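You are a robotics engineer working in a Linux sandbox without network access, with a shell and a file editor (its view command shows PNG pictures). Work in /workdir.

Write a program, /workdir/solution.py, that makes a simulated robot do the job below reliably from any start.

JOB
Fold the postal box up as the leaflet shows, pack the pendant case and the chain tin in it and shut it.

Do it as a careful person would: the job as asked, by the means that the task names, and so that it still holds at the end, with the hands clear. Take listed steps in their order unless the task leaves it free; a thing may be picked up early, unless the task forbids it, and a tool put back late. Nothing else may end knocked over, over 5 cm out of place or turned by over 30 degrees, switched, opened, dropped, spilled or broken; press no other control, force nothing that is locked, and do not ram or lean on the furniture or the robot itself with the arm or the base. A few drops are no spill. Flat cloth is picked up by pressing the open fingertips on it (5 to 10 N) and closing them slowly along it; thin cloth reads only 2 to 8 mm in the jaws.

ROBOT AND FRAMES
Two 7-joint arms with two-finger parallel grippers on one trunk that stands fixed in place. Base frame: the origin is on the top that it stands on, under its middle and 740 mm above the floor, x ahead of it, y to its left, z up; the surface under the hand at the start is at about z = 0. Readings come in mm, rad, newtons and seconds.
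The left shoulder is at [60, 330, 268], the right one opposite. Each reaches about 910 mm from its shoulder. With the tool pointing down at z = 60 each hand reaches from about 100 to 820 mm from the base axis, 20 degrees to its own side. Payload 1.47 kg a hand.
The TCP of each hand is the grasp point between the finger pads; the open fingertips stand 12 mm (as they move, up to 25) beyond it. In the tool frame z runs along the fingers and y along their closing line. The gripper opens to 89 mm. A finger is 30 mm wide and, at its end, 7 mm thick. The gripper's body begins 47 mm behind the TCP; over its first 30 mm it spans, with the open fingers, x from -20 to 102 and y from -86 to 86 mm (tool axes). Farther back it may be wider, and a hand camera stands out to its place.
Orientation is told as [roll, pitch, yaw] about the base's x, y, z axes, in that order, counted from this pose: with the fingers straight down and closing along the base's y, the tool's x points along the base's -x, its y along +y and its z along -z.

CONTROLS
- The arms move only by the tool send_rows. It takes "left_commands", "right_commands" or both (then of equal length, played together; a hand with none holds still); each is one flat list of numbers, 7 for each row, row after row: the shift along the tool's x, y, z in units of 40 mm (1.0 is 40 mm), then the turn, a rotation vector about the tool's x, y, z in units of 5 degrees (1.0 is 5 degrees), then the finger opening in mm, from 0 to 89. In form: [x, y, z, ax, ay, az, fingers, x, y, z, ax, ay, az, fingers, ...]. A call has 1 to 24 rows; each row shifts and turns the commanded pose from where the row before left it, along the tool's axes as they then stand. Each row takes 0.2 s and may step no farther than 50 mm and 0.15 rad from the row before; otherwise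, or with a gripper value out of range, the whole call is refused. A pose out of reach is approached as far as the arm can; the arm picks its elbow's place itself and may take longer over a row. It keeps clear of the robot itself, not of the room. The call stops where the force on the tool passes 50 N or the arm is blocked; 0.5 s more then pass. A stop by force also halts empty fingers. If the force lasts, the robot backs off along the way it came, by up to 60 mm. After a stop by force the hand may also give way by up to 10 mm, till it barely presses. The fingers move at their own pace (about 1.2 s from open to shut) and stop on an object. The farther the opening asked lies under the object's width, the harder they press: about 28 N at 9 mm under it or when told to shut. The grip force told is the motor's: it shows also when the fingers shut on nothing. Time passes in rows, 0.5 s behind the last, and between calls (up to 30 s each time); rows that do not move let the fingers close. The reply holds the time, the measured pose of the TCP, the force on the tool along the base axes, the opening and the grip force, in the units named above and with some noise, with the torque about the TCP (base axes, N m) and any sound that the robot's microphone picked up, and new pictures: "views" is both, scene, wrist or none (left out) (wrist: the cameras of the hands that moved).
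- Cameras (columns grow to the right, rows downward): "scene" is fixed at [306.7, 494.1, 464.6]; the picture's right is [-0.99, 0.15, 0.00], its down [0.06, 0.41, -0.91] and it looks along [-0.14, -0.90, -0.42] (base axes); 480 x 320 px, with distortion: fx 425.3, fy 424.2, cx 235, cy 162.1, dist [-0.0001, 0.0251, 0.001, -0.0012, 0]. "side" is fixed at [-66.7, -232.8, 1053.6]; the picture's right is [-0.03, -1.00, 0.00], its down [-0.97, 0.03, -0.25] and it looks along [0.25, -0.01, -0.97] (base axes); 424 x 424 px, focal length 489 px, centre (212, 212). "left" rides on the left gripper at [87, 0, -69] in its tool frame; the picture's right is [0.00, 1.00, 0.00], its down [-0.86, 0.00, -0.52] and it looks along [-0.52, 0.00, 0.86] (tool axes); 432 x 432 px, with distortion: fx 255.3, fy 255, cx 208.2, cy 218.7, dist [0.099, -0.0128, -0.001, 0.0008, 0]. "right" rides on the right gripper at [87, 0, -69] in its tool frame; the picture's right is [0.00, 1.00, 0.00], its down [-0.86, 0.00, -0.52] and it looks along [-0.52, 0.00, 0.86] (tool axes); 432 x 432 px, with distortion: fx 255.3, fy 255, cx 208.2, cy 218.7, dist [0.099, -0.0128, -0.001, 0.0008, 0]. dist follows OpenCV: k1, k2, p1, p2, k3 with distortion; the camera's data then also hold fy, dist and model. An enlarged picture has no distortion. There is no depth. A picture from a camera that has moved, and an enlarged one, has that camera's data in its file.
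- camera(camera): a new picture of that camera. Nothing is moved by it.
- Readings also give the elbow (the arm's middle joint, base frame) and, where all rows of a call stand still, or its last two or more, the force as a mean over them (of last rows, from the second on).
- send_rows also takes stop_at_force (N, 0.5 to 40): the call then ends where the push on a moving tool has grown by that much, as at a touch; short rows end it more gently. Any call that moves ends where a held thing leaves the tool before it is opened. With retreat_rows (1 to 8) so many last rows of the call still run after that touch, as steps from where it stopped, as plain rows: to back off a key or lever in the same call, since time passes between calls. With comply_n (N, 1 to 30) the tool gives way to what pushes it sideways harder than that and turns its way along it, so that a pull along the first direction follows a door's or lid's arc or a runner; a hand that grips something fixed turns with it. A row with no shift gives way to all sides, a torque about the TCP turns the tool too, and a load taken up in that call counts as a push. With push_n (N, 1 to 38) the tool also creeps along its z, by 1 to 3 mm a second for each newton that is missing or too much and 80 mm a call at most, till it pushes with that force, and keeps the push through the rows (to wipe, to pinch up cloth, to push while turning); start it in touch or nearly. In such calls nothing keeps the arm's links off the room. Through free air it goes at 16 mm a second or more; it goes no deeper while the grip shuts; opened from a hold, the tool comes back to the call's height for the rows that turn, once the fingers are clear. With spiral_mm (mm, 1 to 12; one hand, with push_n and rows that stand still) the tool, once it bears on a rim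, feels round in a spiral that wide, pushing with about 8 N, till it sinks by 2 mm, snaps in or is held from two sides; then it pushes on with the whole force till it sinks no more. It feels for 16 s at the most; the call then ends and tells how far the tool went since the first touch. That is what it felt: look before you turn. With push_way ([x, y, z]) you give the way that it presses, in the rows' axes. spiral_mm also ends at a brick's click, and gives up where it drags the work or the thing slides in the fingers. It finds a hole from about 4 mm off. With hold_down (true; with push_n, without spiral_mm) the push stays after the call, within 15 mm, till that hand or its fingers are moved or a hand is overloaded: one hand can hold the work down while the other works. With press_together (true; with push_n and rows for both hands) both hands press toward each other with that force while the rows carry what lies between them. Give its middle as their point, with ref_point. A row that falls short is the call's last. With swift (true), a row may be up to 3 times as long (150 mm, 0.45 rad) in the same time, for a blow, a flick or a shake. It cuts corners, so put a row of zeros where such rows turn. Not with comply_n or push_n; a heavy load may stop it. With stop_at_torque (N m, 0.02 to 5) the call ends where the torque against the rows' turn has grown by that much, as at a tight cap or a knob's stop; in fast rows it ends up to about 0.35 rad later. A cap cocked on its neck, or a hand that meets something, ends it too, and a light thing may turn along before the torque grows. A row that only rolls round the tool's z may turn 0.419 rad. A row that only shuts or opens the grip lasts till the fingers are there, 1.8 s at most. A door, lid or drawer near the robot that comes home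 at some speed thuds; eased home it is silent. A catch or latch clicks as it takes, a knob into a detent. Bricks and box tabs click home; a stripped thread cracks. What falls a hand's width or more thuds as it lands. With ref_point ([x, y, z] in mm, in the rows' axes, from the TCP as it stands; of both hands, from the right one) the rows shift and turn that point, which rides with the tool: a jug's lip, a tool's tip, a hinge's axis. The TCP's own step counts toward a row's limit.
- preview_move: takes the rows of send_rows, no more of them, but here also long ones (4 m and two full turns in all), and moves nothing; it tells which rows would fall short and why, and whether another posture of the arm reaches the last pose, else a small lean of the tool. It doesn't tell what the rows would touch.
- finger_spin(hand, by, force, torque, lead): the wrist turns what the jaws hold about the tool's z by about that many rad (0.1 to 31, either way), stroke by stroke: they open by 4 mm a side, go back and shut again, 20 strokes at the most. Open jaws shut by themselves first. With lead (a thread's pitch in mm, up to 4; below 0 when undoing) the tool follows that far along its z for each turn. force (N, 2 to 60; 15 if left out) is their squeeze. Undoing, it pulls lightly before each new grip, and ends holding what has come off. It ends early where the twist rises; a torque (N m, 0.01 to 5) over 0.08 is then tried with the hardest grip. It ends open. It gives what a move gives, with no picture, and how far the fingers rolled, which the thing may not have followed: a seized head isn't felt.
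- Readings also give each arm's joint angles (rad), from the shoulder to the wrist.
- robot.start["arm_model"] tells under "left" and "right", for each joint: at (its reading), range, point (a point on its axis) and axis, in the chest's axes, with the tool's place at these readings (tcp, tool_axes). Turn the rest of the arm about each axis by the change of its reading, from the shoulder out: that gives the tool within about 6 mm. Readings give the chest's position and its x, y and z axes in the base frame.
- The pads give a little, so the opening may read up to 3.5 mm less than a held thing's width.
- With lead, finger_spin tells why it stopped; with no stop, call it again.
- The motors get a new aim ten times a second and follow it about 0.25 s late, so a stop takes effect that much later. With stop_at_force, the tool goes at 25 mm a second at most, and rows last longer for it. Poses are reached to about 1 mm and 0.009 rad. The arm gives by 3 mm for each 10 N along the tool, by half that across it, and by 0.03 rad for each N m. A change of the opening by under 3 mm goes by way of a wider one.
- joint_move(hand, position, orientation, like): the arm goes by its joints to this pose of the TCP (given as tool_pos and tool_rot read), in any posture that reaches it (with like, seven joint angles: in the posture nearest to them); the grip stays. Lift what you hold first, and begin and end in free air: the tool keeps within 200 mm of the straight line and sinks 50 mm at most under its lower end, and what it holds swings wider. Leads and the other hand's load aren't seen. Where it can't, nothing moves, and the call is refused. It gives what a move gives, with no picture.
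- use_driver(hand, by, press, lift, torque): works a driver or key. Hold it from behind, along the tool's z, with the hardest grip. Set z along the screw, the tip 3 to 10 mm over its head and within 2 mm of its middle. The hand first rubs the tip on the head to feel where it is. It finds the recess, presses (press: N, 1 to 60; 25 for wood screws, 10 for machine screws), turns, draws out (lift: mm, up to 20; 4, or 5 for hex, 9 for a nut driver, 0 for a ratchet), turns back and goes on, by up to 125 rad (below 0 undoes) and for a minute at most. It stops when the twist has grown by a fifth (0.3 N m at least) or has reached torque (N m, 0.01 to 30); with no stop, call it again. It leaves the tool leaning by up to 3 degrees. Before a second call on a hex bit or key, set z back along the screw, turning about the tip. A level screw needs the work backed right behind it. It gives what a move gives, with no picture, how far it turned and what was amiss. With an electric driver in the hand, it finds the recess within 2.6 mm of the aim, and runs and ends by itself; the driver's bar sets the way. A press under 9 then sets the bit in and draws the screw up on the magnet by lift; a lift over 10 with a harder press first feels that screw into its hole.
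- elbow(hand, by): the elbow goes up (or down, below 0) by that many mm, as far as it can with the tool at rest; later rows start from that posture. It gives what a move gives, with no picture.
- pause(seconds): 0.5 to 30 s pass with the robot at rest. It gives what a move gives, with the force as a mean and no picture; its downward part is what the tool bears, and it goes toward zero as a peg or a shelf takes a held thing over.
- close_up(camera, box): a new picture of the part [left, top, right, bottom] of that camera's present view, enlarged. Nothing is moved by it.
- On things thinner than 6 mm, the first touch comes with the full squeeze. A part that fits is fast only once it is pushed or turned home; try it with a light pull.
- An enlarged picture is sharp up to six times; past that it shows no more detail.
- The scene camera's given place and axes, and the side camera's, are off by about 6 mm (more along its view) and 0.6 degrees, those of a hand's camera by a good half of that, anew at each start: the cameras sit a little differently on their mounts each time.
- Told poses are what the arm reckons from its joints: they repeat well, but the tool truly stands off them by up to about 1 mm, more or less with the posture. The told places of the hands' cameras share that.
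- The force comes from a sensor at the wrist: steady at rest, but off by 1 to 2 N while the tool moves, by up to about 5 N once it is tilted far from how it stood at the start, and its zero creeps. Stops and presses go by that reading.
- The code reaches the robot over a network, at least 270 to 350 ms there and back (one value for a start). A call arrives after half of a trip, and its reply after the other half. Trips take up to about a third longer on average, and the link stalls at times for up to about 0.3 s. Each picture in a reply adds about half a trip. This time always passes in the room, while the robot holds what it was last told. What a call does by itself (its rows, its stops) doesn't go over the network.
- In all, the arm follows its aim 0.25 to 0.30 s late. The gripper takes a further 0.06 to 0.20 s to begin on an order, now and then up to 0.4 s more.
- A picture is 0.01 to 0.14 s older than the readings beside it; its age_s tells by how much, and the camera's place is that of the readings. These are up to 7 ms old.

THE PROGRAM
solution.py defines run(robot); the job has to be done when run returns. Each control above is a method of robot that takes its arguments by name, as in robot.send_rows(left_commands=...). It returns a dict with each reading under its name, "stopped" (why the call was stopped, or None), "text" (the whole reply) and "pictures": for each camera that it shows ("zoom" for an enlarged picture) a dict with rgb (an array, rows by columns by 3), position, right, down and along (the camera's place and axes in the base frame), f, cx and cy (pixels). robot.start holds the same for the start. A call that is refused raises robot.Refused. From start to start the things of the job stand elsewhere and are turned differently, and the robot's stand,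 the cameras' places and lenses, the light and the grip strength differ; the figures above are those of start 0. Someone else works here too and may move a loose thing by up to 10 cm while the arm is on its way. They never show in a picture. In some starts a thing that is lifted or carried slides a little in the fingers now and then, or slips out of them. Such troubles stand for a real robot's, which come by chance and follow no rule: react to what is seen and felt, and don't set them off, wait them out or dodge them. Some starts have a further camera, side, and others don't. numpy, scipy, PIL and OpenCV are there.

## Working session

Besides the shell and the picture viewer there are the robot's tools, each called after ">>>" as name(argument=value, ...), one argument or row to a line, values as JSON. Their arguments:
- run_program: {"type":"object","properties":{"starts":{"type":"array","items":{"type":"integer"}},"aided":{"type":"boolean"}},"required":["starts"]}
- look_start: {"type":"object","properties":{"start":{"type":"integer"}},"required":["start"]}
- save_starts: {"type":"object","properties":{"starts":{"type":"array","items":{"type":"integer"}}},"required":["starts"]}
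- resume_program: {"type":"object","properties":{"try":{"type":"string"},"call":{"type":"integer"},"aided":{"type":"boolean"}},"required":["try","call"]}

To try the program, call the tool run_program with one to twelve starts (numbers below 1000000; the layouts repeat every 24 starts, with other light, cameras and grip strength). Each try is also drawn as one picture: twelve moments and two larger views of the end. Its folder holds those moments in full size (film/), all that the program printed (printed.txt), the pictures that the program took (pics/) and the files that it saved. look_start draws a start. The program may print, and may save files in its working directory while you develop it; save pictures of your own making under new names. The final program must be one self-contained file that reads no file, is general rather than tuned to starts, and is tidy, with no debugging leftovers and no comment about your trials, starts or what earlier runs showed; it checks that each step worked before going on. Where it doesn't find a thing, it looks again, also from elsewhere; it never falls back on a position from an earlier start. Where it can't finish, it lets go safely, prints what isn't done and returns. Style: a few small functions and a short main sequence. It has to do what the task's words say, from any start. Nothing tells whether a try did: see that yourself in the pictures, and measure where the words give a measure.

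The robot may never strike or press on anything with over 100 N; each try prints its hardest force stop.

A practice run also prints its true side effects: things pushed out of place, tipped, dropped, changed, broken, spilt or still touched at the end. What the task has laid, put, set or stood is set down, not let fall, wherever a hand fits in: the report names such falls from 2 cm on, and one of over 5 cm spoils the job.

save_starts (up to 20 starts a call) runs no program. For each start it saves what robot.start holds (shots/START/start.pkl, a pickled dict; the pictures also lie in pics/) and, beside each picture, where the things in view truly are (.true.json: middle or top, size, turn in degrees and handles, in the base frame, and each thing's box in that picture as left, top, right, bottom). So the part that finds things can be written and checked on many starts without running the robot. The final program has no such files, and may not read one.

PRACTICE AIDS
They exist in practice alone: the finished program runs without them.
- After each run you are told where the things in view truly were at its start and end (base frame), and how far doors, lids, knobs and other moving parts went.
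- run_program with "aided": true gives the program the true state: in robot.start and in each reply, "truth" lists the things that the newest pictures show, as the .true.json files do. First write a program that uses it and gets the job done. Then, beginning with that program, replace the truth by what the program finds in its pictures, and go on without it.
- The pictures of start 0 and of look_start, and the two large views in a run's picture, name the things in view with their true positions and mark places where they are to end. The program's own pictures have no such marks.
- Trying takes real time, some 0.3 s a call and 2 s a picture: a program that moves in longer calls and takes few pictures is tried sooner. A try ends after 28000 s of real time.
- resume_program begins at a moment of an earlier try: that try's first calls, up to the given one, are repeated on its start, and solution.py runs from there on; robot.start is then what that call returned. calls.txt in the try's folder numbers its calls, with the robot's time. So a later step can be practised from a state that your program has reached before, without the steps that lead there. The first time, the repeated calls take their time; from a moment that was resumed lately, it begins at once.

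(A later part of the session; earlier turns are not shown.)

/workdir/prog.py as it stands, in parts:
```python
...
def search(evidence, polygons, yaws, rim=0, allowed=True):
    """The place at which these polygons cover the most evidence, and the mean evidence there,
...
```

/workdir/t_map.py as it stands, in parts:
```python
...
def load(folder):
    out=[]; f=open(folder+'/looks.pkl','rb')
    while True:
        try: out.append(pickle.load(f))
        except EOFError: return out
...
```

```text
truly, parts that move: postal box lid flap turns from 90 (shut) to 0 (open) degrees: 0 at the start, -4.5 to 100 on the way, 86.9 at the end; postal box left lid wing turns from 90 (shut) to 0 (open) degrees: 0 at the start, 0 to 168.9 on the way, 95.1 at the end; postal box lid turns from 90 (shut) to 0 (open) degrees: 0 at the start, -0.2 to 92.7 on the way, 92.7 at the end; postal box right lid wing turns from 90 (shut) to 0 (open) degrees: 0 at the start, 0 to 170.3 on the way, 95.8 at the end; postal box left back ear turns from 90 (shut) to 0 (open) degrees: 0 at the start, -60.3 to 165.3 on the way, 89.4 at the end; postal box back wall turns from 90 (shut) to 0 (open) degrees: -0 at the start, -0.8 to 90.5 on the way, 87.6 at the end; postal box right back ear turns from 90 (shut) to 0 (open) degrees: 0 at the start, -50.7 to 166.6 on the way, 89.5 at the end; postal box right side turns from 90 (shut) to 0 (open) degrees: -0 at the start, -0 to 152.4 on the way, 89.9 at the end

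start 209: the program ran to its end; ended at 1034 s after 492 calls; force stops 0; side effects: none; picture: runs/060_start209/film.png
truly, at the start (base frame, mm): postal box middle [178.0, 119.0, 2.0], turned -61.0 degrees; pendant case middle [279.0, -198.0, 19.0], turned -21.0 degrees; postal box inside top [180.0, 120.0, 3.0], turned -61.0 degrees; chain tin middle [246.0, -286.0, 18.0], turned -21.0 degrees; order board middle [262.0, -242.0, 5.0], turned -21.0 degrees; postal box right lid wing middle [395.0, 124.0, 2.0], turned to 0.0 degrees (shut 90.0, open 0.0); postal box lid middle [344.0, 211.0, 2.0], turned to 0.0 degrees (shut 90.0, open 0.0); postal box right back ear middle [317.0, 68.0, 2.0], turned to 0.0 degrees (shut 90.0, open 0.0); postal box back wall middle [263.0, 167.0, 2.0], turned to -0.0 degrees (shut 90.0, open 0.0); postal box lid flap middle [420.0, 254.0, 2.0], turned to 0.0 degrees (shut 90.0, open 0.0); postal box leaflet middle [617.0, 131.0, 133.0], turned -90.0 degrees; postal box left lid wing middle [297.0, 301.0, 2.0], turned to 0.0 degrees (shut 90.0, open 0.0); postal box right side middle [232.0, 21.0, 2.0], turned to -0.0 degrees (shut 90.0, open 0.0); postal box left back ear middle [208.0, 264.0, 2.0], turned to 0.0 degrees (shut 90.0, open 0.0); postal box left side middle [124.0, 218.0, 2.0], turned to -0.0 degrees (shut 90.0, open 0.0); postal box right front ear middle [147.0, -26.0, 2.0], turned to -0.0 degrees (shut 90.0, open 0.0)
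truly, at the end (base frame, mm): postal box middle [356.0, 91.0, 2.0], turned -3.0 degrees; pendant case middle [387.0, 89.0, 13.0], turned 86.0 degrees; postal box inside top [357.0, 93.0, 3.0], turned -3.0 degrees; postal box wall top middle [353.0, 23.0, 52.0], turned to 91.9 degrees (shut 90.0, open 0.0); postal box lid middle [357.0, 98.0, 52.0], turned to 92.7 degrees (shut 90.0, open 0.0); postal box lid flap middle [353.0, 31.0, 31.0], turned to 86.8 degrees (shut 90.0, open 0.0); postal box inner wall middle [353.0, 26.0, 27.0], turned to 87.5 degrees (shut 90.0, open 0.0); postal box front wall middle [352.0, 19.0, 27.0], turned to 89.5 degrees (shut 90.0, open 0.0); postal box left front ear middle [295.0, 26.0, 27.0], turned to 89.6 degrees (shut 90.0, open 0.0); postal box right front ear middle [410.0, 19.0, 27.0], turned to 89.6 degrees (shut 90.0, open 0.0); postal box left lid wing middle [277.0, 99.0, 33.0], turned to 95.8 degrees (shut 90.0, open 0.0); postal box right lid wing middle [436.0, 91.0, 33.0], turned to 96.1 degrees (shut 90.0, open 0.0); postal box left side middle [270.0, 96.0, 27.0], turned to 89.5 degrees (shut 90.0, open 0.0); postal box right side middle [443.0, 86.0, 27.0], turned to 89.9 degrees (shut 90.0, open 0.0); postal box back wall middle [360.0, 164.0, 27.0], turned to 87.6 degrees (shut 90.0, open 0.0); postal box left back ear middle [302.0, 163.0, 27.0], turned to 89.4 degrees (shut 90.0, open 0.0)
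truly, parts that move: postal box right lid wing turns from 90 (shut) to 0 (open) degrees: 0 at the start, 0 to 170.2 on the way, 96.1 at the end; postal box lid turns from 90 (shut) to 0 (open) degrees: 0 at the start, -0.2 to 92.7 on the way, 92.7 at the end; postal box right back ear turns from 90 (shut) to 0 (open) degrees: 0 at the start, -61.2 to 165.2 on the way, 89.5 at the end; postal box back wall turns from 90 (shut) to 0 (open) degrees: -0 at the start, -0.5 to 90.5 on the way, 87.6 at the end; postal box lid flap turns from 90 (shut) to 0 (open) degrees: 0 at the start, -3.8 to 101.9 on the way, 86.8 at the end; postal box left lid wing turns from 90 (shut) to 0 (open) degrees: 0 at the start, 0 to 169.8 on the way, 95.8 at the end; postal box right side turns from 90 (shut) to 0 (open) degrees: -0 at the start, -0 to 155.5 on the way, 89.9 at the end; postal box left back ear turns from 90 (shut) to 0 (open) degrees: 0 at the start, -57.6 to 160.4 on the way, 89.4 at the end
anew: the chain tin has been moved

start 210: the program ran to its end; ended at 1096 s after 518 calls; force stops 0; side effects: none; picture: runs/060_start210/film.png
truly, at the start (base frame, mm): postal box middle [146.0, 158.0, 2.0], turned -64.0 degrees; pendant case middle [228.0, -221.0, 19.0], turned -169.0 degrees; postal box inside top [148.0, 159.0, 3.0], turned -64.0 degrees; chain tin middle [210.0, -128.0, 18.0], turned -169.0 degrees; postal box leaflet middle [600.0, 138.0, 133.0], turned -93.0 degrees; postal box lid flap middle [394.0, 281.0, 2.0], turned to 0.0 degrees (shut 90.0, open 0.0); postal box right lid wing middle [364.0, 153.0, 2.0], turned to 0.0 degrees (shut 90.0, open 0.0); postal box lid middle [316.0, 242.0, 2.0], turned to 0.0 degrees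 (shut 90.0, open 0.0); order board middle [219.0, -174.0, 5.0], turned -169.0 degrees; postal box right back ear middle [283.0, 101.0, 2.0], turned to 0.0 degrees (shut 90.0, open 0.0); postal box back wall middle [233.0, 201.0, 2.0], turned to -0.0 degrees (shut 90.0, open 0.0); postal box left lid wing middle [274.0, 334.0, 2.0], turned to 0.0 degrees (shut 90.0, open 0.0); postal box right side middle [196.0, 57.0, 2.0], turned to -0.0 degrees (shut 90.0, open 0.0); postal box left back ear middle [183.0, 301.0, 2.0], turned to 0.0 degrees (shut 90.0, open 0.0); postal box right front ear middle [109.0, 14.0, 2.0], turned to -0.0 degrees (shut 90.0, open 0.0); postal box left side middle [96.0, 258.0, 2.0], turned to -0.0 degrees (shut 90.0, open 0.0)
truly, at the end (base frame, mm): postal box middle [309.0, 124.0, 2.0], turned -171.0 degrees; pendant case middle [271.0, 114.0, 13.0], turned 101.0 degrees; postal box inside top [309.0, 122.0, 3.0], turned -171.0 degrees; chain tin middle [343.0, 124.0, 12.0], turned -129.0 degrees; postal box wall top middle [297.0, 192.0, 52.0], turned to 94.2 degrees (shut 90.0, open 0.0); postal box lid middle [310.0, 117.0, 52.0], turned to 92.6 degrees (shut 90.0, open 0.0); postal box lid flap middle [299.0, 183.0, 31.0], turned to 87.0 degrees (shut 90.0, open 0.0); postal box front wall middle [297.0, 195.0, 27.0], turned to 89.5 degrees (shut 90.0, open 0.0); postal box inner wall middle [298.0, 188.0, 27.0], turned to 84.9 degrees (shut 90.0, open 0.0); postal box right front ear middle [241.0, 182.0, 27.0], turned to 89.6 degrees (shut 90.0, open 0.0); postal box left front ear middle [354.0, 201.0, 27.0], turned to 89.6 degrees (shut 90.0, open 0.0); postal box right lid wing middle [230.0, 107.0, 33.0], turned to 95.4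 degrees (shut 90.0, open 0.0); postal box left lid wing middle [390.0, 133.0, 33.0], turned to 89.6 degrees (shut 90.0, open 0.0); postal box right side middle [223.0, 110.0, 27.0], turned to 89.9 degrees (shut 90.0, open 0.0); postal box left side middle [394.0, 138.0, 27.0], turned to 89.9 degrees (shut 90.0, open 0.0); postal box back wall middle [321.0, 52.0, 27.0], turned to 87.5 degrees (shut 90.0, open 0.0)
truly, parts that move: postal box lid flap turns from 90 (shut) to 0 (open) degrees: 0 at the start, -3.2 to 102.4 on the way, 87 at the end; postal box right lid wing turns from 90 (shut) to 0 (open) degrees: 0 at the start, 0 to 169.2 on the way, 95.4 at the end; postal box lid turns from 90 (shut) to 0 (open) degrees: 0 at the start, -0.2 to 92.6 on the way, 92.6 at the end; postal box right back ear turns from 90 (shut) to 0 (open) degrees: 0 at the start, -61.7 to 167.5 on the way, 89.5 at the end; postal box back wall turns from 90 (shut) to 0 (open) degrees: -0 at the start, -0.5 to 90.5 on the way, 87.5 at the end; postal box left lid wing turns from 90 (shut) to 0 (open) degrees: 0 at the start, 0 to 168.8 on the way, 89.6 at the end; postal box right side turns from 90 (shut) to 0 (open) degrees: -0 at the start, -0 to 155.7 on the way, 89.9 at the end; postal box left back ear turns from 90 (shut) to 0 (open) degrees: 0 at the start, -63.9 to 167.2 on the way, 89.5 at the end

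start 211: the program ran to its end; ended at 1056 s after 505 calls; force stops 0; side effects: none; picture: runs/060_start211/film.png
truly, at the start (base frame, mm): postal box middle [248.0, -236.0, 2.0], turned 24.0 degrees; pendant case middle [56.0, -698.0, 19.0], turned -161.0 degrees; postal box inside top [247.0, -235.0, 3.0], turned 24.0 degrees; chain tin middle [25.0, -609.0, 18.0], turned -161.0 degrees; postal box right back ear middle [311.0, -103.0, 2.0], turned to 0.0 degrees (shut 90.0, open 0.0); order board middle [40.0, -654.0, 5.0], turned -161.0 degrees; postal box right side middle [350.0, -191.0, 2.0], turned to -0.0 degrees (shut 90.0, open 0.0); postal box right lid wing middle [263.0, -20.0, 2.0], turned to 0.0 degrees (shut 90.0, open 0.0); postal box right front ear middle [389.0, -281.0, 2.0], turned to -0.0 degrees (shut 90.0, open 0.0); postal box leaflet middle [561.0, -379.0, 133.0], turned -98.0 degrees; postal box back wall middle [209.0, -147.0, 2.0], turned to -0.0 degrees (shut 90.0, open 0.0); postal box lid middle [172.0, -63.0, 2.0], turned to 0.0 degrees (shut 90.0, open 0.0); postal box front wall middle [286.0, -326.0, 2.0], turned to -0.0 degrees (shut 90.0, open 0.0); postal box left front ear middle [184.0, -371.0, 2.0], turned to -0.0 degrees (shut 90.0, open 0.0); postal box lid flap middle [137.0, 17.0, 2.0], turned to 0.0 degrees (shut 90.0, open 0.0); postal box wall top middle [298.0, -352.0, 2.0], turned to -0.0 degrees (shut 90.0, open 0.0)
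truly, at the end (base frame, mm): postal box middle [311.0, -165.0, 2.0], turned -20.0 degrees; pendant case middle [351.0, -177.0, 13.0], turned 161.0 degrees; postal box inside top [311.0, -164.0, 3.0], turned -20.0 degrees; chain tin middle [278.0, -151.0, 12.0], turned -151.0 degrees; postal box wall top middle [287.0, -230.0, 52.0], turned to 94.1 degrees (shut 90.0, open 0.0); postal box lid middle [313.0, -159.0, 52.0], turned to 92.8 degrees (shut 90.0, open 0.0); postal box lid flap middle [290.0, -222.0, 31.0], turned to 86.8 degrees (shut 90.0, open 0.0); postal box front wall middle [286.0, -233.0, 27.0], turned to 89.5 degrees (shut 90.0, open 0.0); postal box inner wall middle [289.0, -226.0, 27.0], turned to 85.1 degrees (shut 90.0, open 0.0); postal box left front ear middle [233.0, -210.0, 27.0], turned to 89.6 degrees (shut 90.0, open 0.0); postal box right front ear middle [341.0, -249.0, 27.0], turned to 89.6 degrees (shut 90.0, open 0.0); postal box right lid wing middle [387.0, -189.0, 33.0], turned to 97.0 degrees (shut 90.0, open 0.0); postal box left lid wing middle [236.0, -134.0, 33.0], turned to 94.4 degrees (shut 90.0, open 0.0); postal box left side middle [229.0, -136.0, 27.0], turned to 89.9 degrees (shut 90.0, open 0.0); postal box right side middle [392.0, -195.0, 27.0], turned to 89.8 degrees (shut 90.0, open 0.0); postal box back wall middle [335.0, -97.0, 27.0], turned to 87.6 degrees (shut 90.0, open 0.0)
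truly, parts that move: postal box right back ear turns from 90 (shut) to 0 (open) degrees: 0 at the start, -57.6 to 164.8 on the way, 89.4 at the end; postal box right side turns from 90 (shut) to 0 (open) degrees: -0 at the start, -0 to 154.5 on the way, 89.8 at the end; postal box right lid wing turns from 90 (shut) to 0 (open) degrees: 0 at the start, 0 to 172 on the way, 97 at the end; postal box right front ear turns from 90 (shut) to 0 (open) degrees: -0 at the start, -57.7 to 168.1 on the way, 89.6 at the end; postal box back wall turns from 90 (shut) to 0 (open) degrees: -0 at the start, -0.5 to 90.5 on the way, 87.6 at the end; postal box lid turns from 90 (shut) to 0 (open) degrees: 0 at the start, -0.3 to 92.8 on the way, 92.8 at the end; postal box front wall turns from 90 (shut) to 0 (open) degrees: -0 at the start, -0 to 90.5 on the way, 89.5 at the end; postal box left front ear turns from 90 (shut) to 0 (open) degrees: -0 at the start, -55.1 to 166.3 on the way, 89.6 at the end
```

View /workdir/runs/060_start204/film.png

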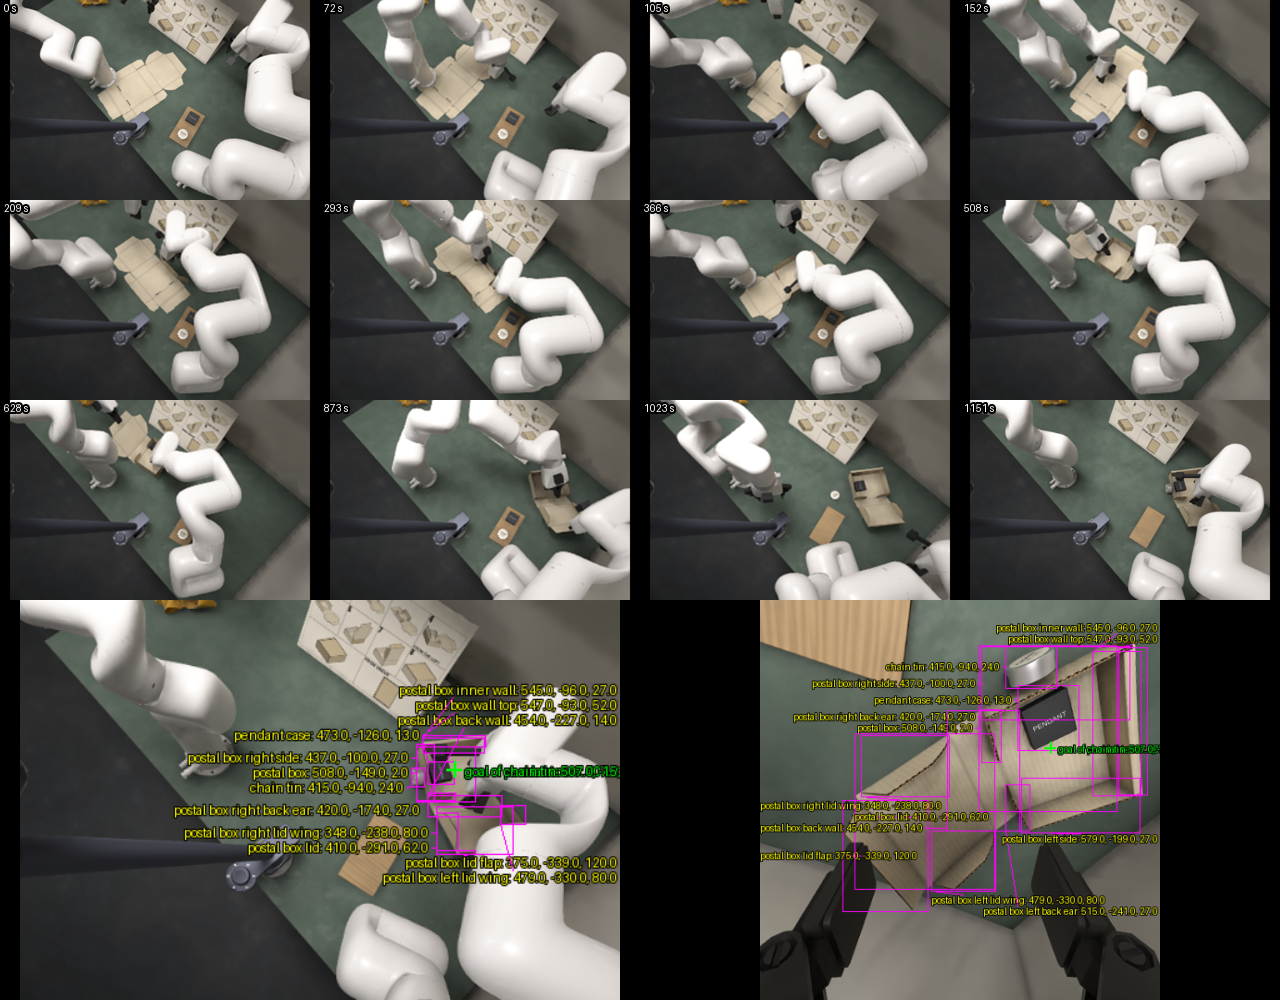

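```bash
cd /workdir; ls runs/060_start204/ runs/060_start204/film; ls runs/060_start204/pics | tail -70 | tr '\n' ' '; sed -n '440,575p' runs/060_start204/calls.txt | awk '{printf "%s:%s:%s ", $1,$2,substr($4,1,4)}'; cat src/3_see.py | sed -n 95,169p
```

```text
runs/060_start204/:
calls.txt
film
film.png
pics
printed.txt
solution.py

runs/060_start204/film:
00_0s.png
01_72s.png
02_105s.png
03_152s.png
04_209s.png
05_293s.png
06_366s.png
07_508s.png
08_628s.png
09_873s.png
10_1023s.png
11_1151s.png
546_right.json 546_right.png 555_left.json 555_left.png 556_right.json 556_right.png 559_left.json 559_left.png 560_right.json 560_right.png 564_left.json 564_left.png 565_right.json 565_right.png 569_left.json 569_left.png 570_right.json 570_right.png 574_left.json 574_left.png 575_right.json 575_right.png 579_left.json 579_left.png 580_right.json 580_right.png 583_left.json 583_left.png 584_right.json 584_right.png 587_left.json 587_left.png 588_right.json 588_right.png 592_left.json 592_left.png 593_right.json 593_right.png 594_left.json 594_left.png 595_right.json 595_right.png 599_left.json 599_left.png 600_right.json 600_right.png 603_left.json 603_left.png 604_right.json 604_right.png 607_left.json 607_left.png 608_right.json 608_right.png 609_left.json 609_left.png 611_right.json 611_right.png 614_left.json 614_left.png 615_right.json 615_right.png 618_left.json 618_left.png 619_right.json 619_right.png 623_left.json 623_left.png 624_right.json 624_right.png 440:949.6:came 441:950.1:came 442:951.5:send 443:953.2:send 444:955.4:send 445:957.0:send 446:959.1:send 447:959.4:came 448:959.9:came 449:964.2:join 450:965.7:join 451:967.8:send 452:968.2:came 453:968.7:came 454:970.1:send 455:971.8:send 456:973.9:send 457:975.0:send 458:977.4:send 459:979.3:send 460:981.6:join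 461:983.8:join 462:987.6:join 463:988.0:came 464:988.5:came 465:991.6:join 466:994.3:join 467:996.4:send 468:996.8:came 469:997.2:came 470:1002.7:join 471:1004.7:join 472:1006.0:send 473:1006.4:came 474:1006.8:came 475:1009.5:join 476:1010.6:send 477:1011.0:came 478:1011.5:came 479:1014.1:join 480:1015.7:join 481:1017.7:join 482:1019.3:send 483:1019.6:came 484:1020.1:came 485:1023.4:join 486:1028.9:join 487:1030.0:send 488:1030.3:came 489:1030.9:came 490:1031.5:came 491:1032.0:came 492:1035.7:send 493:1038.1:join 494:1040.4:join 495:1041.5:send 496:1041.8:came 497:1042.3:came 498:1043.7:send 499:1045.5:send 500:1047.6:send 501:1048.7:send 502:1051.0:send 503:1052.9:send 504:1056.1:join 505:1057.8:send 506:1058.2:came 507:1058.7:came 508:1062.3:join 509:1064.8:send 510:1065.1:came 511:1065.6:came 512:1068.0:join 513:1071.8:join 514:1072.9:send 515:1073.2:came 516:1073.8:came 517:1076.9:join 518:1078.0:send 519:1078.3:came 520:1078.8:came 521:1081.2:join 522:1085.4:join 523:1086.7:send 524:1087.2:came 525:1087.7:came 526:1090.1:join 527:1096.0:join 528:1097.2:send 529:1097.5:came 530:1098.0:came 531:1100.7:join 532:1101.8:send 533:1102.2:came 534:1102.7:came 535:1105.8:join 536:1107.0:send 537:1107.4:came 538:1107.9:came 539:1109.8:join 540:1112.2:join 541:1113.3:send 542:1113.6:came 543:1114.1:came 544:1114.7:came 545:1115.2:came 546:1120.7:join 547:1122.4:join 548:1123.5:send 549:1123.8:came 550:1124.3:came 551:1126.9:join 552:1128.1:send 553:1128.4:came 554:1128.9:came 555:1132.5:join 556:1133.6:send 557:1134.0:came 558:1134.5:came 559:1135.1:came 560:1135.6:came 561:1137.7:join 562:1138.7:send 563:1139.1:came 564:1139.7:came 565:1142.7:join 566:1143.9:send 567:1144.2:came 568:1144.7:came 569:1147.3:join 570:1149.0:join 571:1150.1:send 572:1150.5:came 573:1151.0:came     allowed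 &= abs(steps[3:-3]) <= reach * scale[:, None] + 1
    best = np.argmax((fall * allowed / (1 + abs(steps[3:-3]) / 20))[:, 1:-1], axis=1) + 1
    before, peak, after = (fall[np.arange(len(best)), best + k] for k in (-1, 0, 1))
    found = allowed[np.arange(len(best)), best] & (peak > 4) & (peak >= np.maximum(before, after))
    offset = steps[best + 3] + 0.5 * (after - before) / np.maximum(2 * peak - before - after, 1e-3)
    return chosen[found], (pixels + outward * offset[:, None])[found], outward[found]


def agreement(views, place, angles):
    """How many points of the box's outline the views bear out, and how many they speak against."""
    good = bad = 0
    for view in views:
        chosen, pixels, outward, half, scale = outline(view, place, angles)
        if len(chosen):
            across = pixels[:, None] + outward[:, None] * (half[:, None] + (2 + 2 * scale[:, None]) * [-1, 1])[..., None]
            card, table = sample(view.card, across) > 0.5, sample(view.table, across) > 0.5
            good, bad = good + (card[:, 0] & table[:, 1]).sum(), bad + (table[:, 0] | card.all(axis=1)).sum()
    return good, bad


def gauge(views, place, angles, names):
    """The angles, with those of some folds changed so that the least table lies inside the box's outline
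    and the least card outside it."""

    def misfit(trial):
        corners = shape({**angles, **trial}, 300)[0]
        change = sum(abs(angle - angles.get(name, 0)) for name, angle in trial.items())
        return 6 * change + sum(np.where(silhouette(view, place, corners), view.table, view.card).sum() for view in views)

    choices = [[angles.get(name, 0), *range(-70 if "ear" in name else 0, 101, 10)] for name in names]
    return {**angles, **min((dict(zip(names, values)) for values in product(*choices)), key=misfit)}


class Tracker:
    """Fits the box to the hand cameras' views, and learns the errors of their mounts on the way."""

    def __init__(self):
        self.mounts = np.zeros(12)
        self.certainty = np.diag(np.tile([2.2, 2.2, 5.0, 0.3, 0.3, 0.3], 2) ** -2.0)

    def mount(self, camera):
        return self.mounts.reshape(2, 6)[HANDS.index(camera)] if camera in HANDS else np.zeros(6)

    @staticmethod
    def residuals(state, angles, loose, views, edges):
        points = to_base(state[12:15], shape({**angles, **dict(zip(loose, state[15:]))})[1])
        mounts = dict(zip(HANDS, state[:12].reshape(2, 6)))
        return np.concatenate([((view.project(points[chosen], mounts[view.camera]) - pixels) * outward).sum(axis=1)
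                               for view, (chosen, pixels, outward) in zip(views, edges)])

    def fit(self, views, place, angles, loose=(), reaches=(16, 10, 6, 3, 3), learn=False):
        """The place, the angles (those in `loose` may change) and how far off the place may be."""
        prior = np.r_[self.mounts, place, [angles.get(name, 0.0) for name in loose]]
        weight = np.diag(np.r_[np.zeros(12), np.r_[40, 40, 15, [12.0] * len(loose)] ** -2.0])
        weight[:12, :12] = self.certainty
        state = prior.copy()
        for reach in reaches:
            now = {**angles, **dict(zip(loose, state[15:]))}
            for view in views:
                view.mount = state[:12].reshape(2, 6)[HANDS.index(view.camera)].copy()
            edges = [find_edges(view, state[12:15], now, reach) for view in views]
            errors = self.residuals(state, angles, loose, views, edges)
            slopes = np.array([self.residuals(state + 0.1 * step, angles, loose, views, edges) - errors
                               for step in np.eye(len(state))]).T / 0.1
            change = np.zeros(len(state))
            for width in (reach, reach / 2, reach / 4):
                trust = 0.15 / (1 + ((errors + slopes @ change) / width) ** 2) ** 2
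                total = weight + slopes.T * trust @ slopes
                change = np.linalg.solve(total, weight @ (prior - state) - slopes.T * trust @ errors)
            state += change
        spread = np.linalg.inv(total)
        if learn:
            self.mounts[:], self.certainty = state[:12], np.linalg.inv(spread[:12, :12])
        doubt = np.sqrt(np.diag(spread)[12:15] @ [1, 1, 4])
        return state[12:15], {**angles, **dict(zip(loose, state[15:]))}, doubt
```

```bash
cd /workdir; for f in runs/0[3-6]*/printed.txt; do if grep -q "held thing left" $f; then echo "== $f"; cut -c1-120 $f; fi; done; cat src/4_room.py
```

```text
== runs/030_start19/printed.txt
resume check 585.7 None []
!! posture 93 left [1.1, -0.4, -0.04, 2.81, 0.17, 0.5, 2.62]
  [284]  [ 320.7 -136.1] 0.1 tilt 0 fw=89 iw=91 lbe=84 lfe=90 llw=84 ls=90 rbe=85 rfe=90 rs=90 wt=88
  [285]  [ 319.7 -136.9] 0.1 tilt 0 fw=89 iw=91 lbe=84 lfe=90 llw=84 ls=90 flap=46 rbe=85 rs=90 wt=88
#289 t606 r tip[ -0.2 -54.5  61.8] F[-0.8 -0.5 19.4] g0.0  
#293 t614 l tip[ 82.3 202.5  16.8] F[-0.8  0.   1.2] g35.8 r tip[ -0.2 -54.4  61.8] F[-1.  -0.4 19.3] g0.0  
#294 t616 l tip[ 82.4 202.6  16.6] F[-0.5 -0.2  1.1] g2.9 r tip[ -0.2 -54.4  61.8] F[-0.9 -0.4 19.7] g0.0  
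#295 t619 l tip[ 83.1 181.8  78.8] F[ 0.9  6.6 -0.8] g3.2 r tip[ -0.3 -56.   61.9] F[-1.4 -4.7 19.8] g0.0  
  [296]  [ 320.2 -137.2] 0.0 tilt 2 bw=25 lbe=84 llw=84 lid=-1 flap=46 rbe=85 rlw=90
#297 t624 l tip[ 83.3  94.3 131.6] F[ 1.6  3.3 -1. ] g3.2 r tip[ -0.8 -54.4  62. ] F[-1.  -1.7 19.1] g0.0  
  [298]  [ 320.6 -137.6] -0.4 tilt 0 bw=77 lbe=89 llw=84 lid=-8 flap=46 rbe=89 rlw=89
#299 t627 l tip[ 82.3 157.7 100.5] F[ 1.1 -0.4 -0.4] g3.2 r tip[ -0.9 -54.1  62. ] F[-0.7 -2.1 19.4] g0.0  
  [302]  [ 320.6 -137.6] -0.4 tilt 0 bw=29 lbe=84 flap=46 rbe=85 rlw=90
#305 t640 l tip[  0.2 255.3  45.3] F[-0.7  0.6  1.5] g80.0 r tip[ -0.9 -54.   62. ] F[-0.8 -0.7 19.4] g0.0  
  [306]  [ 320.6 -137.6] -0.4 tilt 0 lbe=84 llw=84 lid=1 flap=48 rbe=85 rlw=90
#307 t644 l tip[ -0.1 170.9 116.5] F[-0.5  0.5  0.9] g80.0 r tip[ -0.9 -54.1  61.9] F[-0.6 -0.8 19.4] g0.0  
  [308]  [ 320.6 -137.6] -0.4 tilt 0 bw=65 lbe=88 llw=84 lid=5 flap=46 rbe=88 rlw=90
#309 t648 l tip[ -0.2  66.8 124.9] F[-1.1  1.6  1.1] g80.0 r tip[ -0.9 -54.4  62. ] F[-0.6 -2.2 19.6] g0.0  
  [310]  [ 320.6 -137.6] -0.4 tilt 0 bw=90 lbe=90 llw=84 lid=21 flap=46 rbe=90 rlw=90
#311 t651 l tip[ 0.3 41.9 88.9] F[-0.4  0.6  2.9] g80.3 r tip[ -0.8 -54.   61.9] F[-0.7 -0.9 19.1] g0.0  
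  [312]  [ 320.6 -137.6] -0.4 tilt 0 bw=90 lbe=90 llw=86 lid=46 flap=46 rbe=90 rlw=90
#313 t655 r tip[  -0.8 -132.6  116.3] F[-0.3 -0.6  0.3] g0.0  
  [314]  [ 320.6 -137.6] -0.4 tilt 0 bw=90 lbe=90 llw=86 lid=46 flap=46 rbe=90 rlw=90
#315 t658 l tip[-0.2 41.4 67.9] F[-0.   0.4  3.3] g80.6  
  [316]  [ 320.6 -137.6] -0.4 tilt 0 bw=90 lbe=90 llw=88 lid=57 flap=46 rbe=90 rlw=90
#317 t659 l tip[-1.  41.3 58.2] F[-1.4  0.7  3. ] g80.3  
  [318]  [ 320.6 -137.4] -0.4 tilt 0 bw=90 lbe=90 llw=88 lid=64 flap=46 rbe=90 rlw=90
#320 t664 r tip[ -0.6 -81.8  75.7] F[ 0.3 -2.   1.3] g0.0  
  [321]  [ 320.6 -136.2] -0.6 tilt 0 bw=88 lbe=90 llw=88 lid=68 flap=75 rbe=90 rlw=90
#322 [-1.1 41.5 57.7] [-1.1  3.5  1.4] [ -0.4 -68.6  70.1] [ 0.1 -3.   1.4]  
  [323]  [ 320.6 -136.8] -0.6 tilt 0 bw=86 lbe=89 llw=88 lid=71 flap=103 rbe=89 rlw=90
#324 [ 0.2 37.  54.7] [-0.1  2.3  2.2] [ -0.3 -69.9  62.5] [-0.4 -2.3  0. ]  
  [325]  [ 321.4 -142.4] -0.4 tilt 0 bw=86 lbe=89 llw=88 lid=74 flap=112 rbe=89 rlw=89
#326 [-1.4 37.3 53.1] [-1.1  4.3  6.9] [  0.4 -72.3  64.2] [-0.9 -3.   0.5]  
  [327]  [ 321.4 -142.6] -0.4 tilt 0 bw=89 lbe=90 llw=88 lid=75 flap=103 rbe=90 rlw=89
#328 [-0.2 38.3 49.7] [0.1 1.  2. ] [  0.9 -77.6  65.9] [-0.3 -0.2  0.3] stopped in row 4 (left hand): the held thing le
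  [329]  [ 322.4 -144.6] -0.4 tilt 0 bw=88 lbe=90 llw=88 lid=80 flap=95 rbe=90 rlw=89
aborted
== runs/038_start18/printed.txt
anew: stopped in row 5 (left hand): the held thing left the tool; the commanded pose is now the measured one
== runs/038_start23/printed.txt
anew: stopped (left hand): the held thing left the tool; the commanded pose is now the measured one
anew: the chain tin has been moved
== runs/038_start5/printed.txt
anew: stopped in row 5 (left hand): the held thing left the tool; the commanded pose is now the measured one
== runs/039_start45/printed.txt
anew: stopped (right hand): the held thing left the tool; the commanded pose is now the measured one
anew: the pendant case has been moved
anew: stopped in row 4 (right hand): the held thing left the tool; the commanded pose is now the measured one
== runs/047_start69/printed.txt
anew: stopped in row 5 (left hand): the force on the tool passed its limit at 50 N (the readings are from after the stop
anew: stopped in row 5 (left hand): the force on the tool passed its limit at 50 N (the readings are from after the stop
anew: stopped (left hand): the held thing left the tool; the commanded pose is now the measured one
anew: the pendant case has been moved
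anew: the lid is not folded far enough
giving up, dev limit; not done: lid's edge
== runs/056_start222/printed.txt
anew: stopped (right hand): the held thing left the tool; the commanded pose is now the measured one
== runs/060_start203/printed.txt
anew: stopped in row 5 (left hand): the held thing left the tool; the commanded pose is now the measured one
anew: the chain tin has been moved
== runs/060_start204/printed.txt
anew: stopped (left hand): the held thing left the tool; the commanded pose is now the measured one
anew: the chain tin has been moved
anew: stopped (right hand): the held thing left the tool; the commanded pose is now the measured one
giving up, the chain tin is not to be seen; not done: chain tin, lid, lid's edge
# ---------------------------------------------------------------- the room

CELL = 4.0
CORNER = np.array([-400.0, -900.0])
GRID = np.stack(np.meshgrid(np.arange(290), np.arange(450), 0, indexing="ij"), -1)[:, :, 0] * CELL + [*CORNER, 0]
# The robot's own columns and camera pole, as rods with two ends and a radius.
FIXTURES = np.array([(60, 330, 0, 60, 330, 270, 62), (60, -330, 0, 60, -330, 270, 62), (0, 0, 0, 0, 0, 50, 54),
                     (-100, 0, 90, 48, 0, 90, 40), (0, 0, 110, -138, 0, 690, 26)], float)
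BOARD = np.array([(-50, -95, 9), (50, -95, 9), (50, 95, 9), (-50, 95, 9)], float)
SHELF_EDGE, SHELF_HEIGHT = 415.0, 600.0


def cells(points):
    index = np.clip(np.round((points[..., :2] - CORNER) / CELL).astype(int), 0, np.array(GRID.shape[:2]) - 1)
    return index[..., 0], index[..., 1]


def footprint(polygons, place):
    mask = np.zeros(GRID.shape[:2], np.uint8)
    for polygon in polygons:
        cv2.fillPoly(mask, [np.stack(cells(to_base(place, polygon))[::-1], -1).astype(np.int32)], 1)
    return mask > 0


def distance_from(mask):
    """For each cell, how far it lies outside the mask; negative inside it."""
    if not mask.any():
        return np.full(mask.shape, 999.0)
    return CELL * np.where(mask, 0.5 - ndimage.distance_transform_edt(mask), ndimage.distance_transform_edt(~mask) - 0.5)


def large_patches(mask, size):
    """The patches of a mask that cover more than a square of this size."""
    patches = ndimage.label(mask)[0]
    return mask & (np.bincount(patches.ravel())[patches] * CELL ** 2 > size ** 2)


def hull(mask):
    """The convex hull of a mask's large patches."""
    solid = large_patches(ndimage.binary_opening(mask, iterations=2), 150)
    corners = cv2.convexHull(np.argwhere(solid)[:, ::-1].astype(np.int32))
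    return cv2.fillConvexPoly(np.zeros(mask.shape, np.uint8), corners, 1) > 0


def votes(views, kind, height=0.0):
    """For each cell, how many views show this kind of colour at this height."""
    total = np.zeros(GRID.shape[:2])
    for view in views:
        points = GRID + UP * height
        near = np.linalg.norm(points - view.position, axis=-1) < 2.7 * (view.position[2] - height)
        total += near * (sample(getattr(view, kind), view.project(points)) > 0.5)
    return total


def search(evidence, polygons, yaws, rim=0, allowed=True):
    """The place at which these polygons cover the most evidence, and the mean evidence there,
    less that of a rim so many cells wide round them. Only the allowed cells count as places."""
    best = (None, -np.inf)
    half = int(max(np.linalg.norm(polygon[:, :2], axis=1).max() for polygon in polygons) / CELL) + rim + 2
    for yaw in yaws:
        inside = np.zeros((2 * half + 1,) * 2, np.uint8)
        for polygon in polygons:
            cv2.fillPoly(inside, [np.round(to_base((0, 0, yaw), polygon)[:, 1::-1] / CELL + half).astype(np.int32)], 1)
        pattern = inside / inside.sum()
        if rim:
            away = ndimage.distance_transform_edt(inside == 0)
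            around = (away > 1.5) & (away <= rim + 1)
            pattern -= around / around.sum()
        score = cv2.filter2D(evidence.astype(np.float32), -1, pattern, borderType=cv2.BORDER_CONSTANT) * allowed
        if score.max() > best[1]:
            best = np.r_[GRID[np.unravel_index(score.argmax(), score.shape)][:2], yaw], score.max()
    return best


def search_box(views, angles, yaws):
    """A rough place of the box anywhere on the table, or None."""
    card = np.minimum(votes(views, "card") - 0.5 * votes(views, "white"), 2) / 2
    low = [panel for panel in shape(angles)[0] if panel[:, 2].max() < 30]
    place, score = search(np.where(votes(views, "table") > 0, -1.0, card), low, yaws, rim=8 if angles else 0)
    return place if score > 0.3 else None


def search_board(views):
    """The place of the wooden board that the things lie on, or None."""
    evidence = np.where(votes(views, "table", 9) > 0, -1.0, np.minimum(votes(views, "wood", 9), 1))
    place, score = search(evidence, [BOARD], range(0, 180, 3))
    return place if score > 0.25 else None


# A thing shows as a patch of one shade, whose middle lies at about one level whether it is on the board or not.
Thing = namedtuple("Thing", "name width shade level outline yaws")
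THINGS = [Thing("pendant case", 54, "dark", 15, np.array([37 * heading(a) for a in range(45, 360, 90)]), range(0, 90, 3)),
          Thing("chain tin", 49, "pale", 24, np.array([23 * heading(a) for a in range(0, 360, 15)]), [0])]


def search_thing(views, thing, allowed):
    """The place of a thing among the allowed cells, as the view that shows it best has it, or None."""
    bare = votes(views, "table", thing.level) + votes(views, "wood", thing.level) > 0
    allowed = allowed & ~ndimage.binary_erosion(bare, iterations=2)
    finds = [search(votes([view], thing.shade, thing.level), [thing.outline], thing.yaws, 4, allowed) for view in views]
    place, score = max(finds, key=lambda find: find[1])
    return place if score > 0.84 else None


def fixture_gap(points):
    gap = np.inf
    for rod in FIXTURES:
        span, offset = rod[3:6] - rod[:3], points - rod[:3]
        offset -= np.clip(offset @ span / (span @ span), 0, 1)[..., None] * span
        gap = np.minimum(gap, np.sqrt((offset * offset).sum(-1)) - rod[6])
    return gap


class Room:
    """Where the table bears, and how far each place is from what stands on or around it."""

    def __init__(self, views, box_cover, board):
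        table = votes(views, "table") > 0
        self.support = -distance_from(hull(table))
        table |= ndimage.binary_dilation(box_cover, iterations=3) & (votes(views, "card") > 0) | (fixture_gap(GRID) < 45)
        on_board = footprint([BOARD], board) if board is not None else np.zeros_like(table)
        table = ndimage.binary_closing(table | ndimage.binary_dilation(on_board, iterations=4), iterations=2)
        drop = ~table & (votes(views, "black") > votes(views, "grey"))
        x = GRID[..., 0]
        abreast = abs(x[:, 0] - 80) < 60
        beyond = (table[abreast].mean(axis=0) > 0.5) & (np.cumsum(table[::-1], axis=0)[::-1] == 0)
        drop |= beyond & (drop[beyond].mean() > 0.4)
        behind_robot = (fixture_gap(GRID) < 140) & (-150 < x) & (x < 60) & (votes(views, "gaudy") == 0)
        free = table | drop | behind_robot | ndimage.binary_dilation(box_cover, iterations=2)
        taken = ~ndimage.binary_closing(free, iterations=2)
        large, no_wall = large_patches(taken, 220), (x < 60) & ((table | drop)[abreast].mean(axis=0) > 0.5)
        small = large_patches(taken & ~large & (self.support > 0), 24)
        self.fixed = [(80.0, distance_from(small)), (280.0, distance_from(large)), (999.0, distance_from(large & ~no_wall))]
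        self.loose = [(30.0, distance_from(on_board))]

    def with_loose(self, *obstacles):
        """This room with other loose things in it, each given as a height and a mask."""
        room = copy.copy(self)
        room.loose = [(height, distance_from(mask)) for height, mask in obstacles]
        return room

    def things_gap(self, points):
        index, gap = cells(points), np.inf
        for height, away in self.fixed + self.loose:
            beside, over = away[index], points[..., 2] - height
            gap = np.minimum(gap, np.where((beside > 0) & (over > 0), np.hypot(beside, over), np.maximum(beside, over)))
        return gap

    def arm_gap(self, hand, balls):
        """Least gap between an arm (in one or many postures) and the room."""
        centres, radii = balls[0][..., UPPER_ARM:, :], balls[1][UPPER_ARM:]
        shelf = np.hypot(np.maximum(SHELF_EDGE - centres[..., 0], 0), np.maximum(SHELF_HEIGHT - centres[..., 2], 0))
        shoulder = np.linalg.norm(centres - SHOULDER[OTHER[hand]], axis=-1) - np.where(radii > 35, 140, 115)
        return (np.min([self.things_gap(centres), fixture_gap(centres), shelf, shoulder], axis=0) - radii).min(axis=-1)

    def box_gap(self, places, angles):
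        """Least gap between the box (at one or many places) and the room; flat card slips under the robot."""
        outline = box_points(angles)
        points = to_base(places, outline)
        gap = self.things_gap(points).min(axis=-1)
        if (outline[:, 2] > 5).any():
            gap = np.minimum(gap, fixture_gap(points[..., outline[:, 2] > 5, :]).min(axis=-1))
        return gap

    def bearing(self, places, points):
        """How far inside the table's edge the outermost of these points of the box frame lies."""
        return self.support[cells(to_base(places, np.array(points, float)))].min(axis=-1)
```

```bash
cd /workdir; sed -n 1,80p src/3_see.py; cat src/8_route.py; grep -n "THINGS\|^Thing\|^BOARD" src/2_box.py; sed -n '/^Thing/,$p' src/2_box.py
```

```text
# ---------------------------------------------------------------- pictures

def chroma(rgb):
    """Log of red over green, log of blue over green, and log of green."""
    red, green, blue = np.moveaxis(np.log(cv2.GaussianBlur(rgb, (0, 0), 1.0) + 1), -1, 0)
    return np.stack([red - green, blue - green, green], axis=-1)


def table_colour(pictures):
    """The colour that one camera gives to the green table."""
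    colours = np.vstack([chroma(p["rgb"].astype(np.float32))[::3, ::3].reshape(-1, 3) for p in pictures])
    colours = colours[colours[:, 2] > 3.9]
    greenness = -colours[:, :2].mean(axis=1)
    return np.median(colours[greenness > np.percentile(greenness, 92) - 0.03], axis=0)


class View:
    """A picture without distortion, sorted by colour against the table's green."""

    def __init__(self, camera, picture, table, mount):
        self.camera, self.mount = camera, mount
        fx, fy = picture["f"], picture.get("fy", picture["f"])
        self.lens = np.array([[fx, 0, picture["cx"]], [0, fy, picture["cy"]], [0, 0, 1]])
        self.position = np.array(picture["position"], float)
        self.axes = np.stack([picture[key] for key in ("right", "down", "along")], axis=1)
        rgb = cv2.undistort(picture["rgb"].astype(np.float32), self.lens, np.array(picture.get("dist", [0.0] * 5), float))
        red, blue, light = np.moveaxis(chroma(rgb) - [table[0], table[1], 0], -1, 0)
        self.seen = ndimage.binary_erosion(rgb.max(axis=-1) > 0, iterations=3)
        burnt = rgb[..., 0] > 240
        self.table = self.seen & (abs(red) < 0.07) & (abs(blue) < 0.07) & (light > 3.1) & ~burnt
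        light = light - (np.median(light[self.table]) if self.table.sum() > 3000 else table[2])
        self.card = self.seen & (red > 0.11) & ((abs(red - blue - 0.27) < 0.1) & (light > -0.4) | burnt)
        self.wood = self.seen & (abs(red - blue - 0.52) < 0.14) & (light > -0.4)
        self.white = self.seen & (red > 0.06) & (red - blue < 0.2) & (light > 0.35) & ~burnt
        self.black = self.seen & (red > 0.06) & (blue > 0.085) & (light < 0.15)
        tint = cv2.blur(red - blue, (5, 5))
        tan = 1.0 * ((red > 0.11) & (abs(tint - 0.29) < 0.1))
        share, card_tint = cv2.blur(tan, (121, 121)), cv2.blur(tint * tan, (121, 121))
        plain = self.seen & ~self.table & (tint < np.where(share > 0.25, card_tint / (share + 1e-6) - 0.04, 0.38))
        self.dark = ndimage.binary_closing(self.black | plain & (light < -0.5), iterations=3)
        self.pale = ndimage.binary_closing(plain & (red > 0.06) & (light > -0.3) & ~self.black, iterations=4)
        self.gaudy = self.seen & (red - blue > 1.0) & (light > -0.5)
        self.grey = self.seen & (light > -0.4) & (blue < 0.09)
        self.warmth = cv2.GaussianBlur(rgb[..., 0] * np.exp(-table[0]) - rgb[..., 1], (0, 0), 0.7).astype(np.float32)

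    def placed(self, mount=None):
        """Position and axes of the camera with its mount's error (mm and degrees) taken out."""
        mount = self.mount if mount is None else mount
        return self.position + self.axes @ mount[:3], self.axes @ Rotation.from_rotvec(np.radians(mount[3:])).as_matrix()

    def project(self, points, mount=None):
        position, axes = self.placed(mount)
        local = (points - position) @ axes
        return local[..., :2] / np.maximum(local[..., 2:], 10) * np.diag(self.lens)[:2] + self.lens[:2, 2]


def sample(image, pixels):
    """The image at these pixels, 0 outside it."""
    pixels = np.clip(pixels, -9, 9999).astype(np.float32)
    return cv2.remap(image.astype(np.float32), pixels[..., 0], pixels[..., 1], cv2.INTER_LINEAR)


def silhouette(view, place, corners):
    mask = np.zeros(view.table.shape, np.uint8)
    for panel in corners:
        cv2.fillPoly(mask, [np.round(view.project(to_base(place, panel)) * 16).astype(np.int32)], 1, shift=4)
    return mask


def outline(view, place, angles):
    """The rim points on the box's outline in a view: their numbers, pixels and outward directions,
    half the card's thickness there in pixels, and the pixels to a mm."""
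    corners, points, directions, normals = shape(angles)
    pixels, ahead, face = (view.project(to_base(place, points + step)) for step in (0, directions, normals * CARD / 2))
    outward = unit(ahead - pixels)[:, ::-1] * [1, -1]
    covered = sample(silhouette(view, place, corners), pixels[:, None] + outward[:, None] * np.c_[[-5, -2.5, 2.5, 5]])
    outward *= np.sign(covered[:, 1] - covered[:, 2])[:, None]
    chosen = np.flatnonzero(abs(covered @ [1, 1, -1, -1]) > 1.7)
    half = abs(((face - pixels) * outward).sum(axis=1))
    scale = view.lens[0, 0] / np.linalg.norm(to_base(place, points) - view.position, axis=1)
# ---------------------------------------------------------------- moves through free air

Sweep = namedtuple("Sweep", "seconds balls gaps")


def crowding(gaps):
    """What it costs, in seconds, to pass things at these gaps."""
    near, touching, blocked = (np.clip(limit - gaps, 0, None) for limit in (32, 6, min(-8, gaps[0])))
    return (near ** 2 / 300 + 2 * touching + 40 * blocked).sum()


class Airway:
    """The postures that one arm may stop at: its present one, its goal if any, and high ones round its column."""

    def __init__(self, room, box, hand, joints, grip, goal):
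        self.room, self.box, self.hand, self.grip, self.sweeps = room, (box, np.zeros(len(box))), hand, grip, {}
        ends = [joints] + ([] if goal is None else [goal])
        tools = [link_frames(hand, end)[-1] for end in ends]
        raised = [solve(hand, Pose(tcp + axes[:, 2] * tip_length(0) + UP * height, axes))
                  for tcp, axes in tools for height in (60, 130)]
        column = SHOULDER[hand] * [1, 1, 0]
        around = [solve(hand, Pose(column + 265 * heading(a) + UP * 250, tool(a)))[0] for a in range(-90, 91, 30)]
        self.postures = ends + [posture for posture, spare in raised if spare > 0]
        self.postures += [np.r_[posture[:6], end[6]] for posture in around for end in ends]

    def sweep(self, start, end):
        """The time that a move between two postures takes, the room that it sweeps, and its gaps to the room."""
        if (start, end) not in self.sweeps:
            a, b = self.postures[start], self.postures[end]
            joints = np.linspace(a, b, int(np.max(abs(b - a) * [16, 16, 10, 12, 6, 6, 4])) + 1 + (start != end))
            balls, tcp = body(self.hand, joints, self.grip), link_frames(self.hand, joints)[-1][0]
            gaps = np.minimum(self.room.arm_gap(self.hand, balls), gaps_between(balls, self.box).min(axis=(1, 2)))
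            direct = np.linalg.norm(tcp - np.linspace(tcp[0], tcp[-1], len(tcp)), axis=1).max() < 140
            direct &= tcp[:, 2].min() > tcp[[0, -1], 2].min() - 25
            self.sweeps[start, end] = Sweep(self.seconds(start, end) if direct else np.inf, balls, gaps)
        return self.sweeps[start, end]

    def seconds(self, start, end):
        return (start != end) * (1.5 + abs(self.postures[end] - self.postures[start]).max())

    def gaps_to(self, start, end, balls):
        return gaps_between(self.sweep(start, end).balls, balls).min(axis=(1, 2))

    def out_of_the_way(self, bodies):
        """The numbers of the high postures that keep clear of all these bodies."""
        high = np.array([k for k in range(len(self.postures)) if self.sweep(k, k).balls[0][..., 2].min() > 200])
        gaps = np.array([min([self.sweep(k, k).gaps[0] + 25] + [self.gaps_to(k, k, balls)[0] for balls in bodies])
                         for k in high])
        return high[gaps >= min(45, gaps.max())]


def route(airways, accepted):
    """Moves (hand, number of a posture), one arm at a time, till each arm is in one of its accepted postures."""

    def ahead(state):
        return sum(min(airways[hand].seconds(at, end) for end in accepted[hand]) for hand, at in zip(HANDS, state))

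    def toll(hand, start, end, other_at):
        own, other = airways[hand].sweep(start, end), airways[OTHER[hand]].sweep(other_at, other_at)
        return own.seconds + crowding(np.minimum(own.gaps, airways[hand].gaps_to(start, end, other.balls)))

    queue, settled = [(0.0, 0.0, (0, 0), (), None)], set()
    while queue:
        _, cost, state, moves, untried = heapq.heappop(queue)
        if state in settled:
            continue
        if untried:
            cost += toll(*untried)
            heapq.heappush(queue, (cost + ahead(state), cost, state, moves, ()))
        elif ahead(state) == 0:
            return moves, cost
        else:
            settled.add(state)
            for k, hand in enumerate(HANDS):
                for end in set(range(len(airways[hand].postures))) - {state[k]}:
                    after = state[:k] + (end,) + state[k + 1:]
                    hope = cost + airways[hand].seconds(state[k], end) + ahead(after)
                    heapq.heappush(queue, (hope, cost, after, moves + ((hand, end),), (hand, state[k], end, state[1 - k])))


def travel(arms, room, box, tracks):
    """Brings each hand to the first pose of its track, and a hand without one out of the other's way."""
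    airways, accepted = {}, {}
    for hand in HANDS:
        if hand in tracks and hand != arms.carrier and tracks[hand][0].grip < arms.aims[hand].grip - 3:
            arms.grip(hand, tracks[hand][0].grip)
        goal = solve(hand, tracks[hand][0])[0] if hand in tracks else None
        airways[hand] = Airway(room, box, hand, arms.read(hand, "joint angles"), arms.pose(hand).grip, goal)
        accepted[hand] = [1]
    for hand in set(HANDS) - set(tracks):
        busy = [body(OTHER[hand], solve(OTHER[hand], pose)[0], pose.grip) for pose in tracks.get(OTHER[hand], ())]
        accepted[hand] = airways[hand].out_of_the_way(busy)
    moves, cost = route(airways, accepted)
    if cost > 400:
        raise Upset("there is no free way for the arms")
    for hand, number in moves:
        joints = airways[hand].postures[number]
        if hand in tracks and number == 1:
            arms.swing(hand, tracks[hand][0].tcp, tracks[hand][0].axes, joints)
        else:
            arms.swing(hand, *link_frames(hand, joints)[-1], joints)
```

```bash
cd /workdir; cat > t_m.py <<'EOF'
import glob,json,cv2,numpy as np,re
fs=sorted(glob.glob('runs/060_start204/pics/*.png'),key=lambda f:int(re.search(r'/(\d+)_',f).group(1)))
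out=[]
for f in fs:
    n=int(re.search(r'/(\d+)_',f).group(1))
    if n<550: continue
    j=json.load(open(f[:-4]+'.json')); 
    A=np.array([j['right'],j['down'],j['along']]); p=A@(np.array([415,-94,24])-j['position'])
    u,v=p[:2]/p[2]*j['f']+[j['cx'],j['cy']]
    if p[2]>0 and 20<u<412 and 20<v<412 and p[2]<520:
        im=cv2.imread(f); c=cv2.getRectSubPix(im,(130,130),(float(u),float(v))); c=cv2.resize(c,(260,260),interpolation=cv2.INTER_CUBIC)
        cv2.putText(c,f"{n} {np.round(j['position']).astype(int).tolist()}",(2,12),0,0.45,(0,255,255),1); out.append(c)
print(len(out)); out=out[:15]
while len(out)%5: out.append(out[0]*0)
cv2.imwrite('m204.png',np.vstack([np.hstack(out[i:i+5]) for i in range(0,len(out),5)]))
EOF
python3 t_m.py
```

```text
0Traceback (most recent call last):
  File "/workdir/t_m.py", line 15, in <module>
    cv2.imwrite('m204.png',np.vstack([np.hstack(out[i:i+5]) for i in range(0,len(out),5)]))
                           ~~~~~~~~~^^^^^^^^^^^^^^^^^^^^^^^^^^^^^^^^^^^^^^^^^^^^^^^^^^^^^^
    return _nx.concatenate(arrs, 0, dtype=dtype, casting=casting)
           ~~~~~~~~~~~~~~~^^^^^^^^^^^^^^^^^^^^^^^^^^^^^^^^^^^^^^^
ValueError: need at least one array to concatenate
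```

View /workdir/m204.png

```text
The path /workdir/m204.png does not exist. Please provide a valid path.
```

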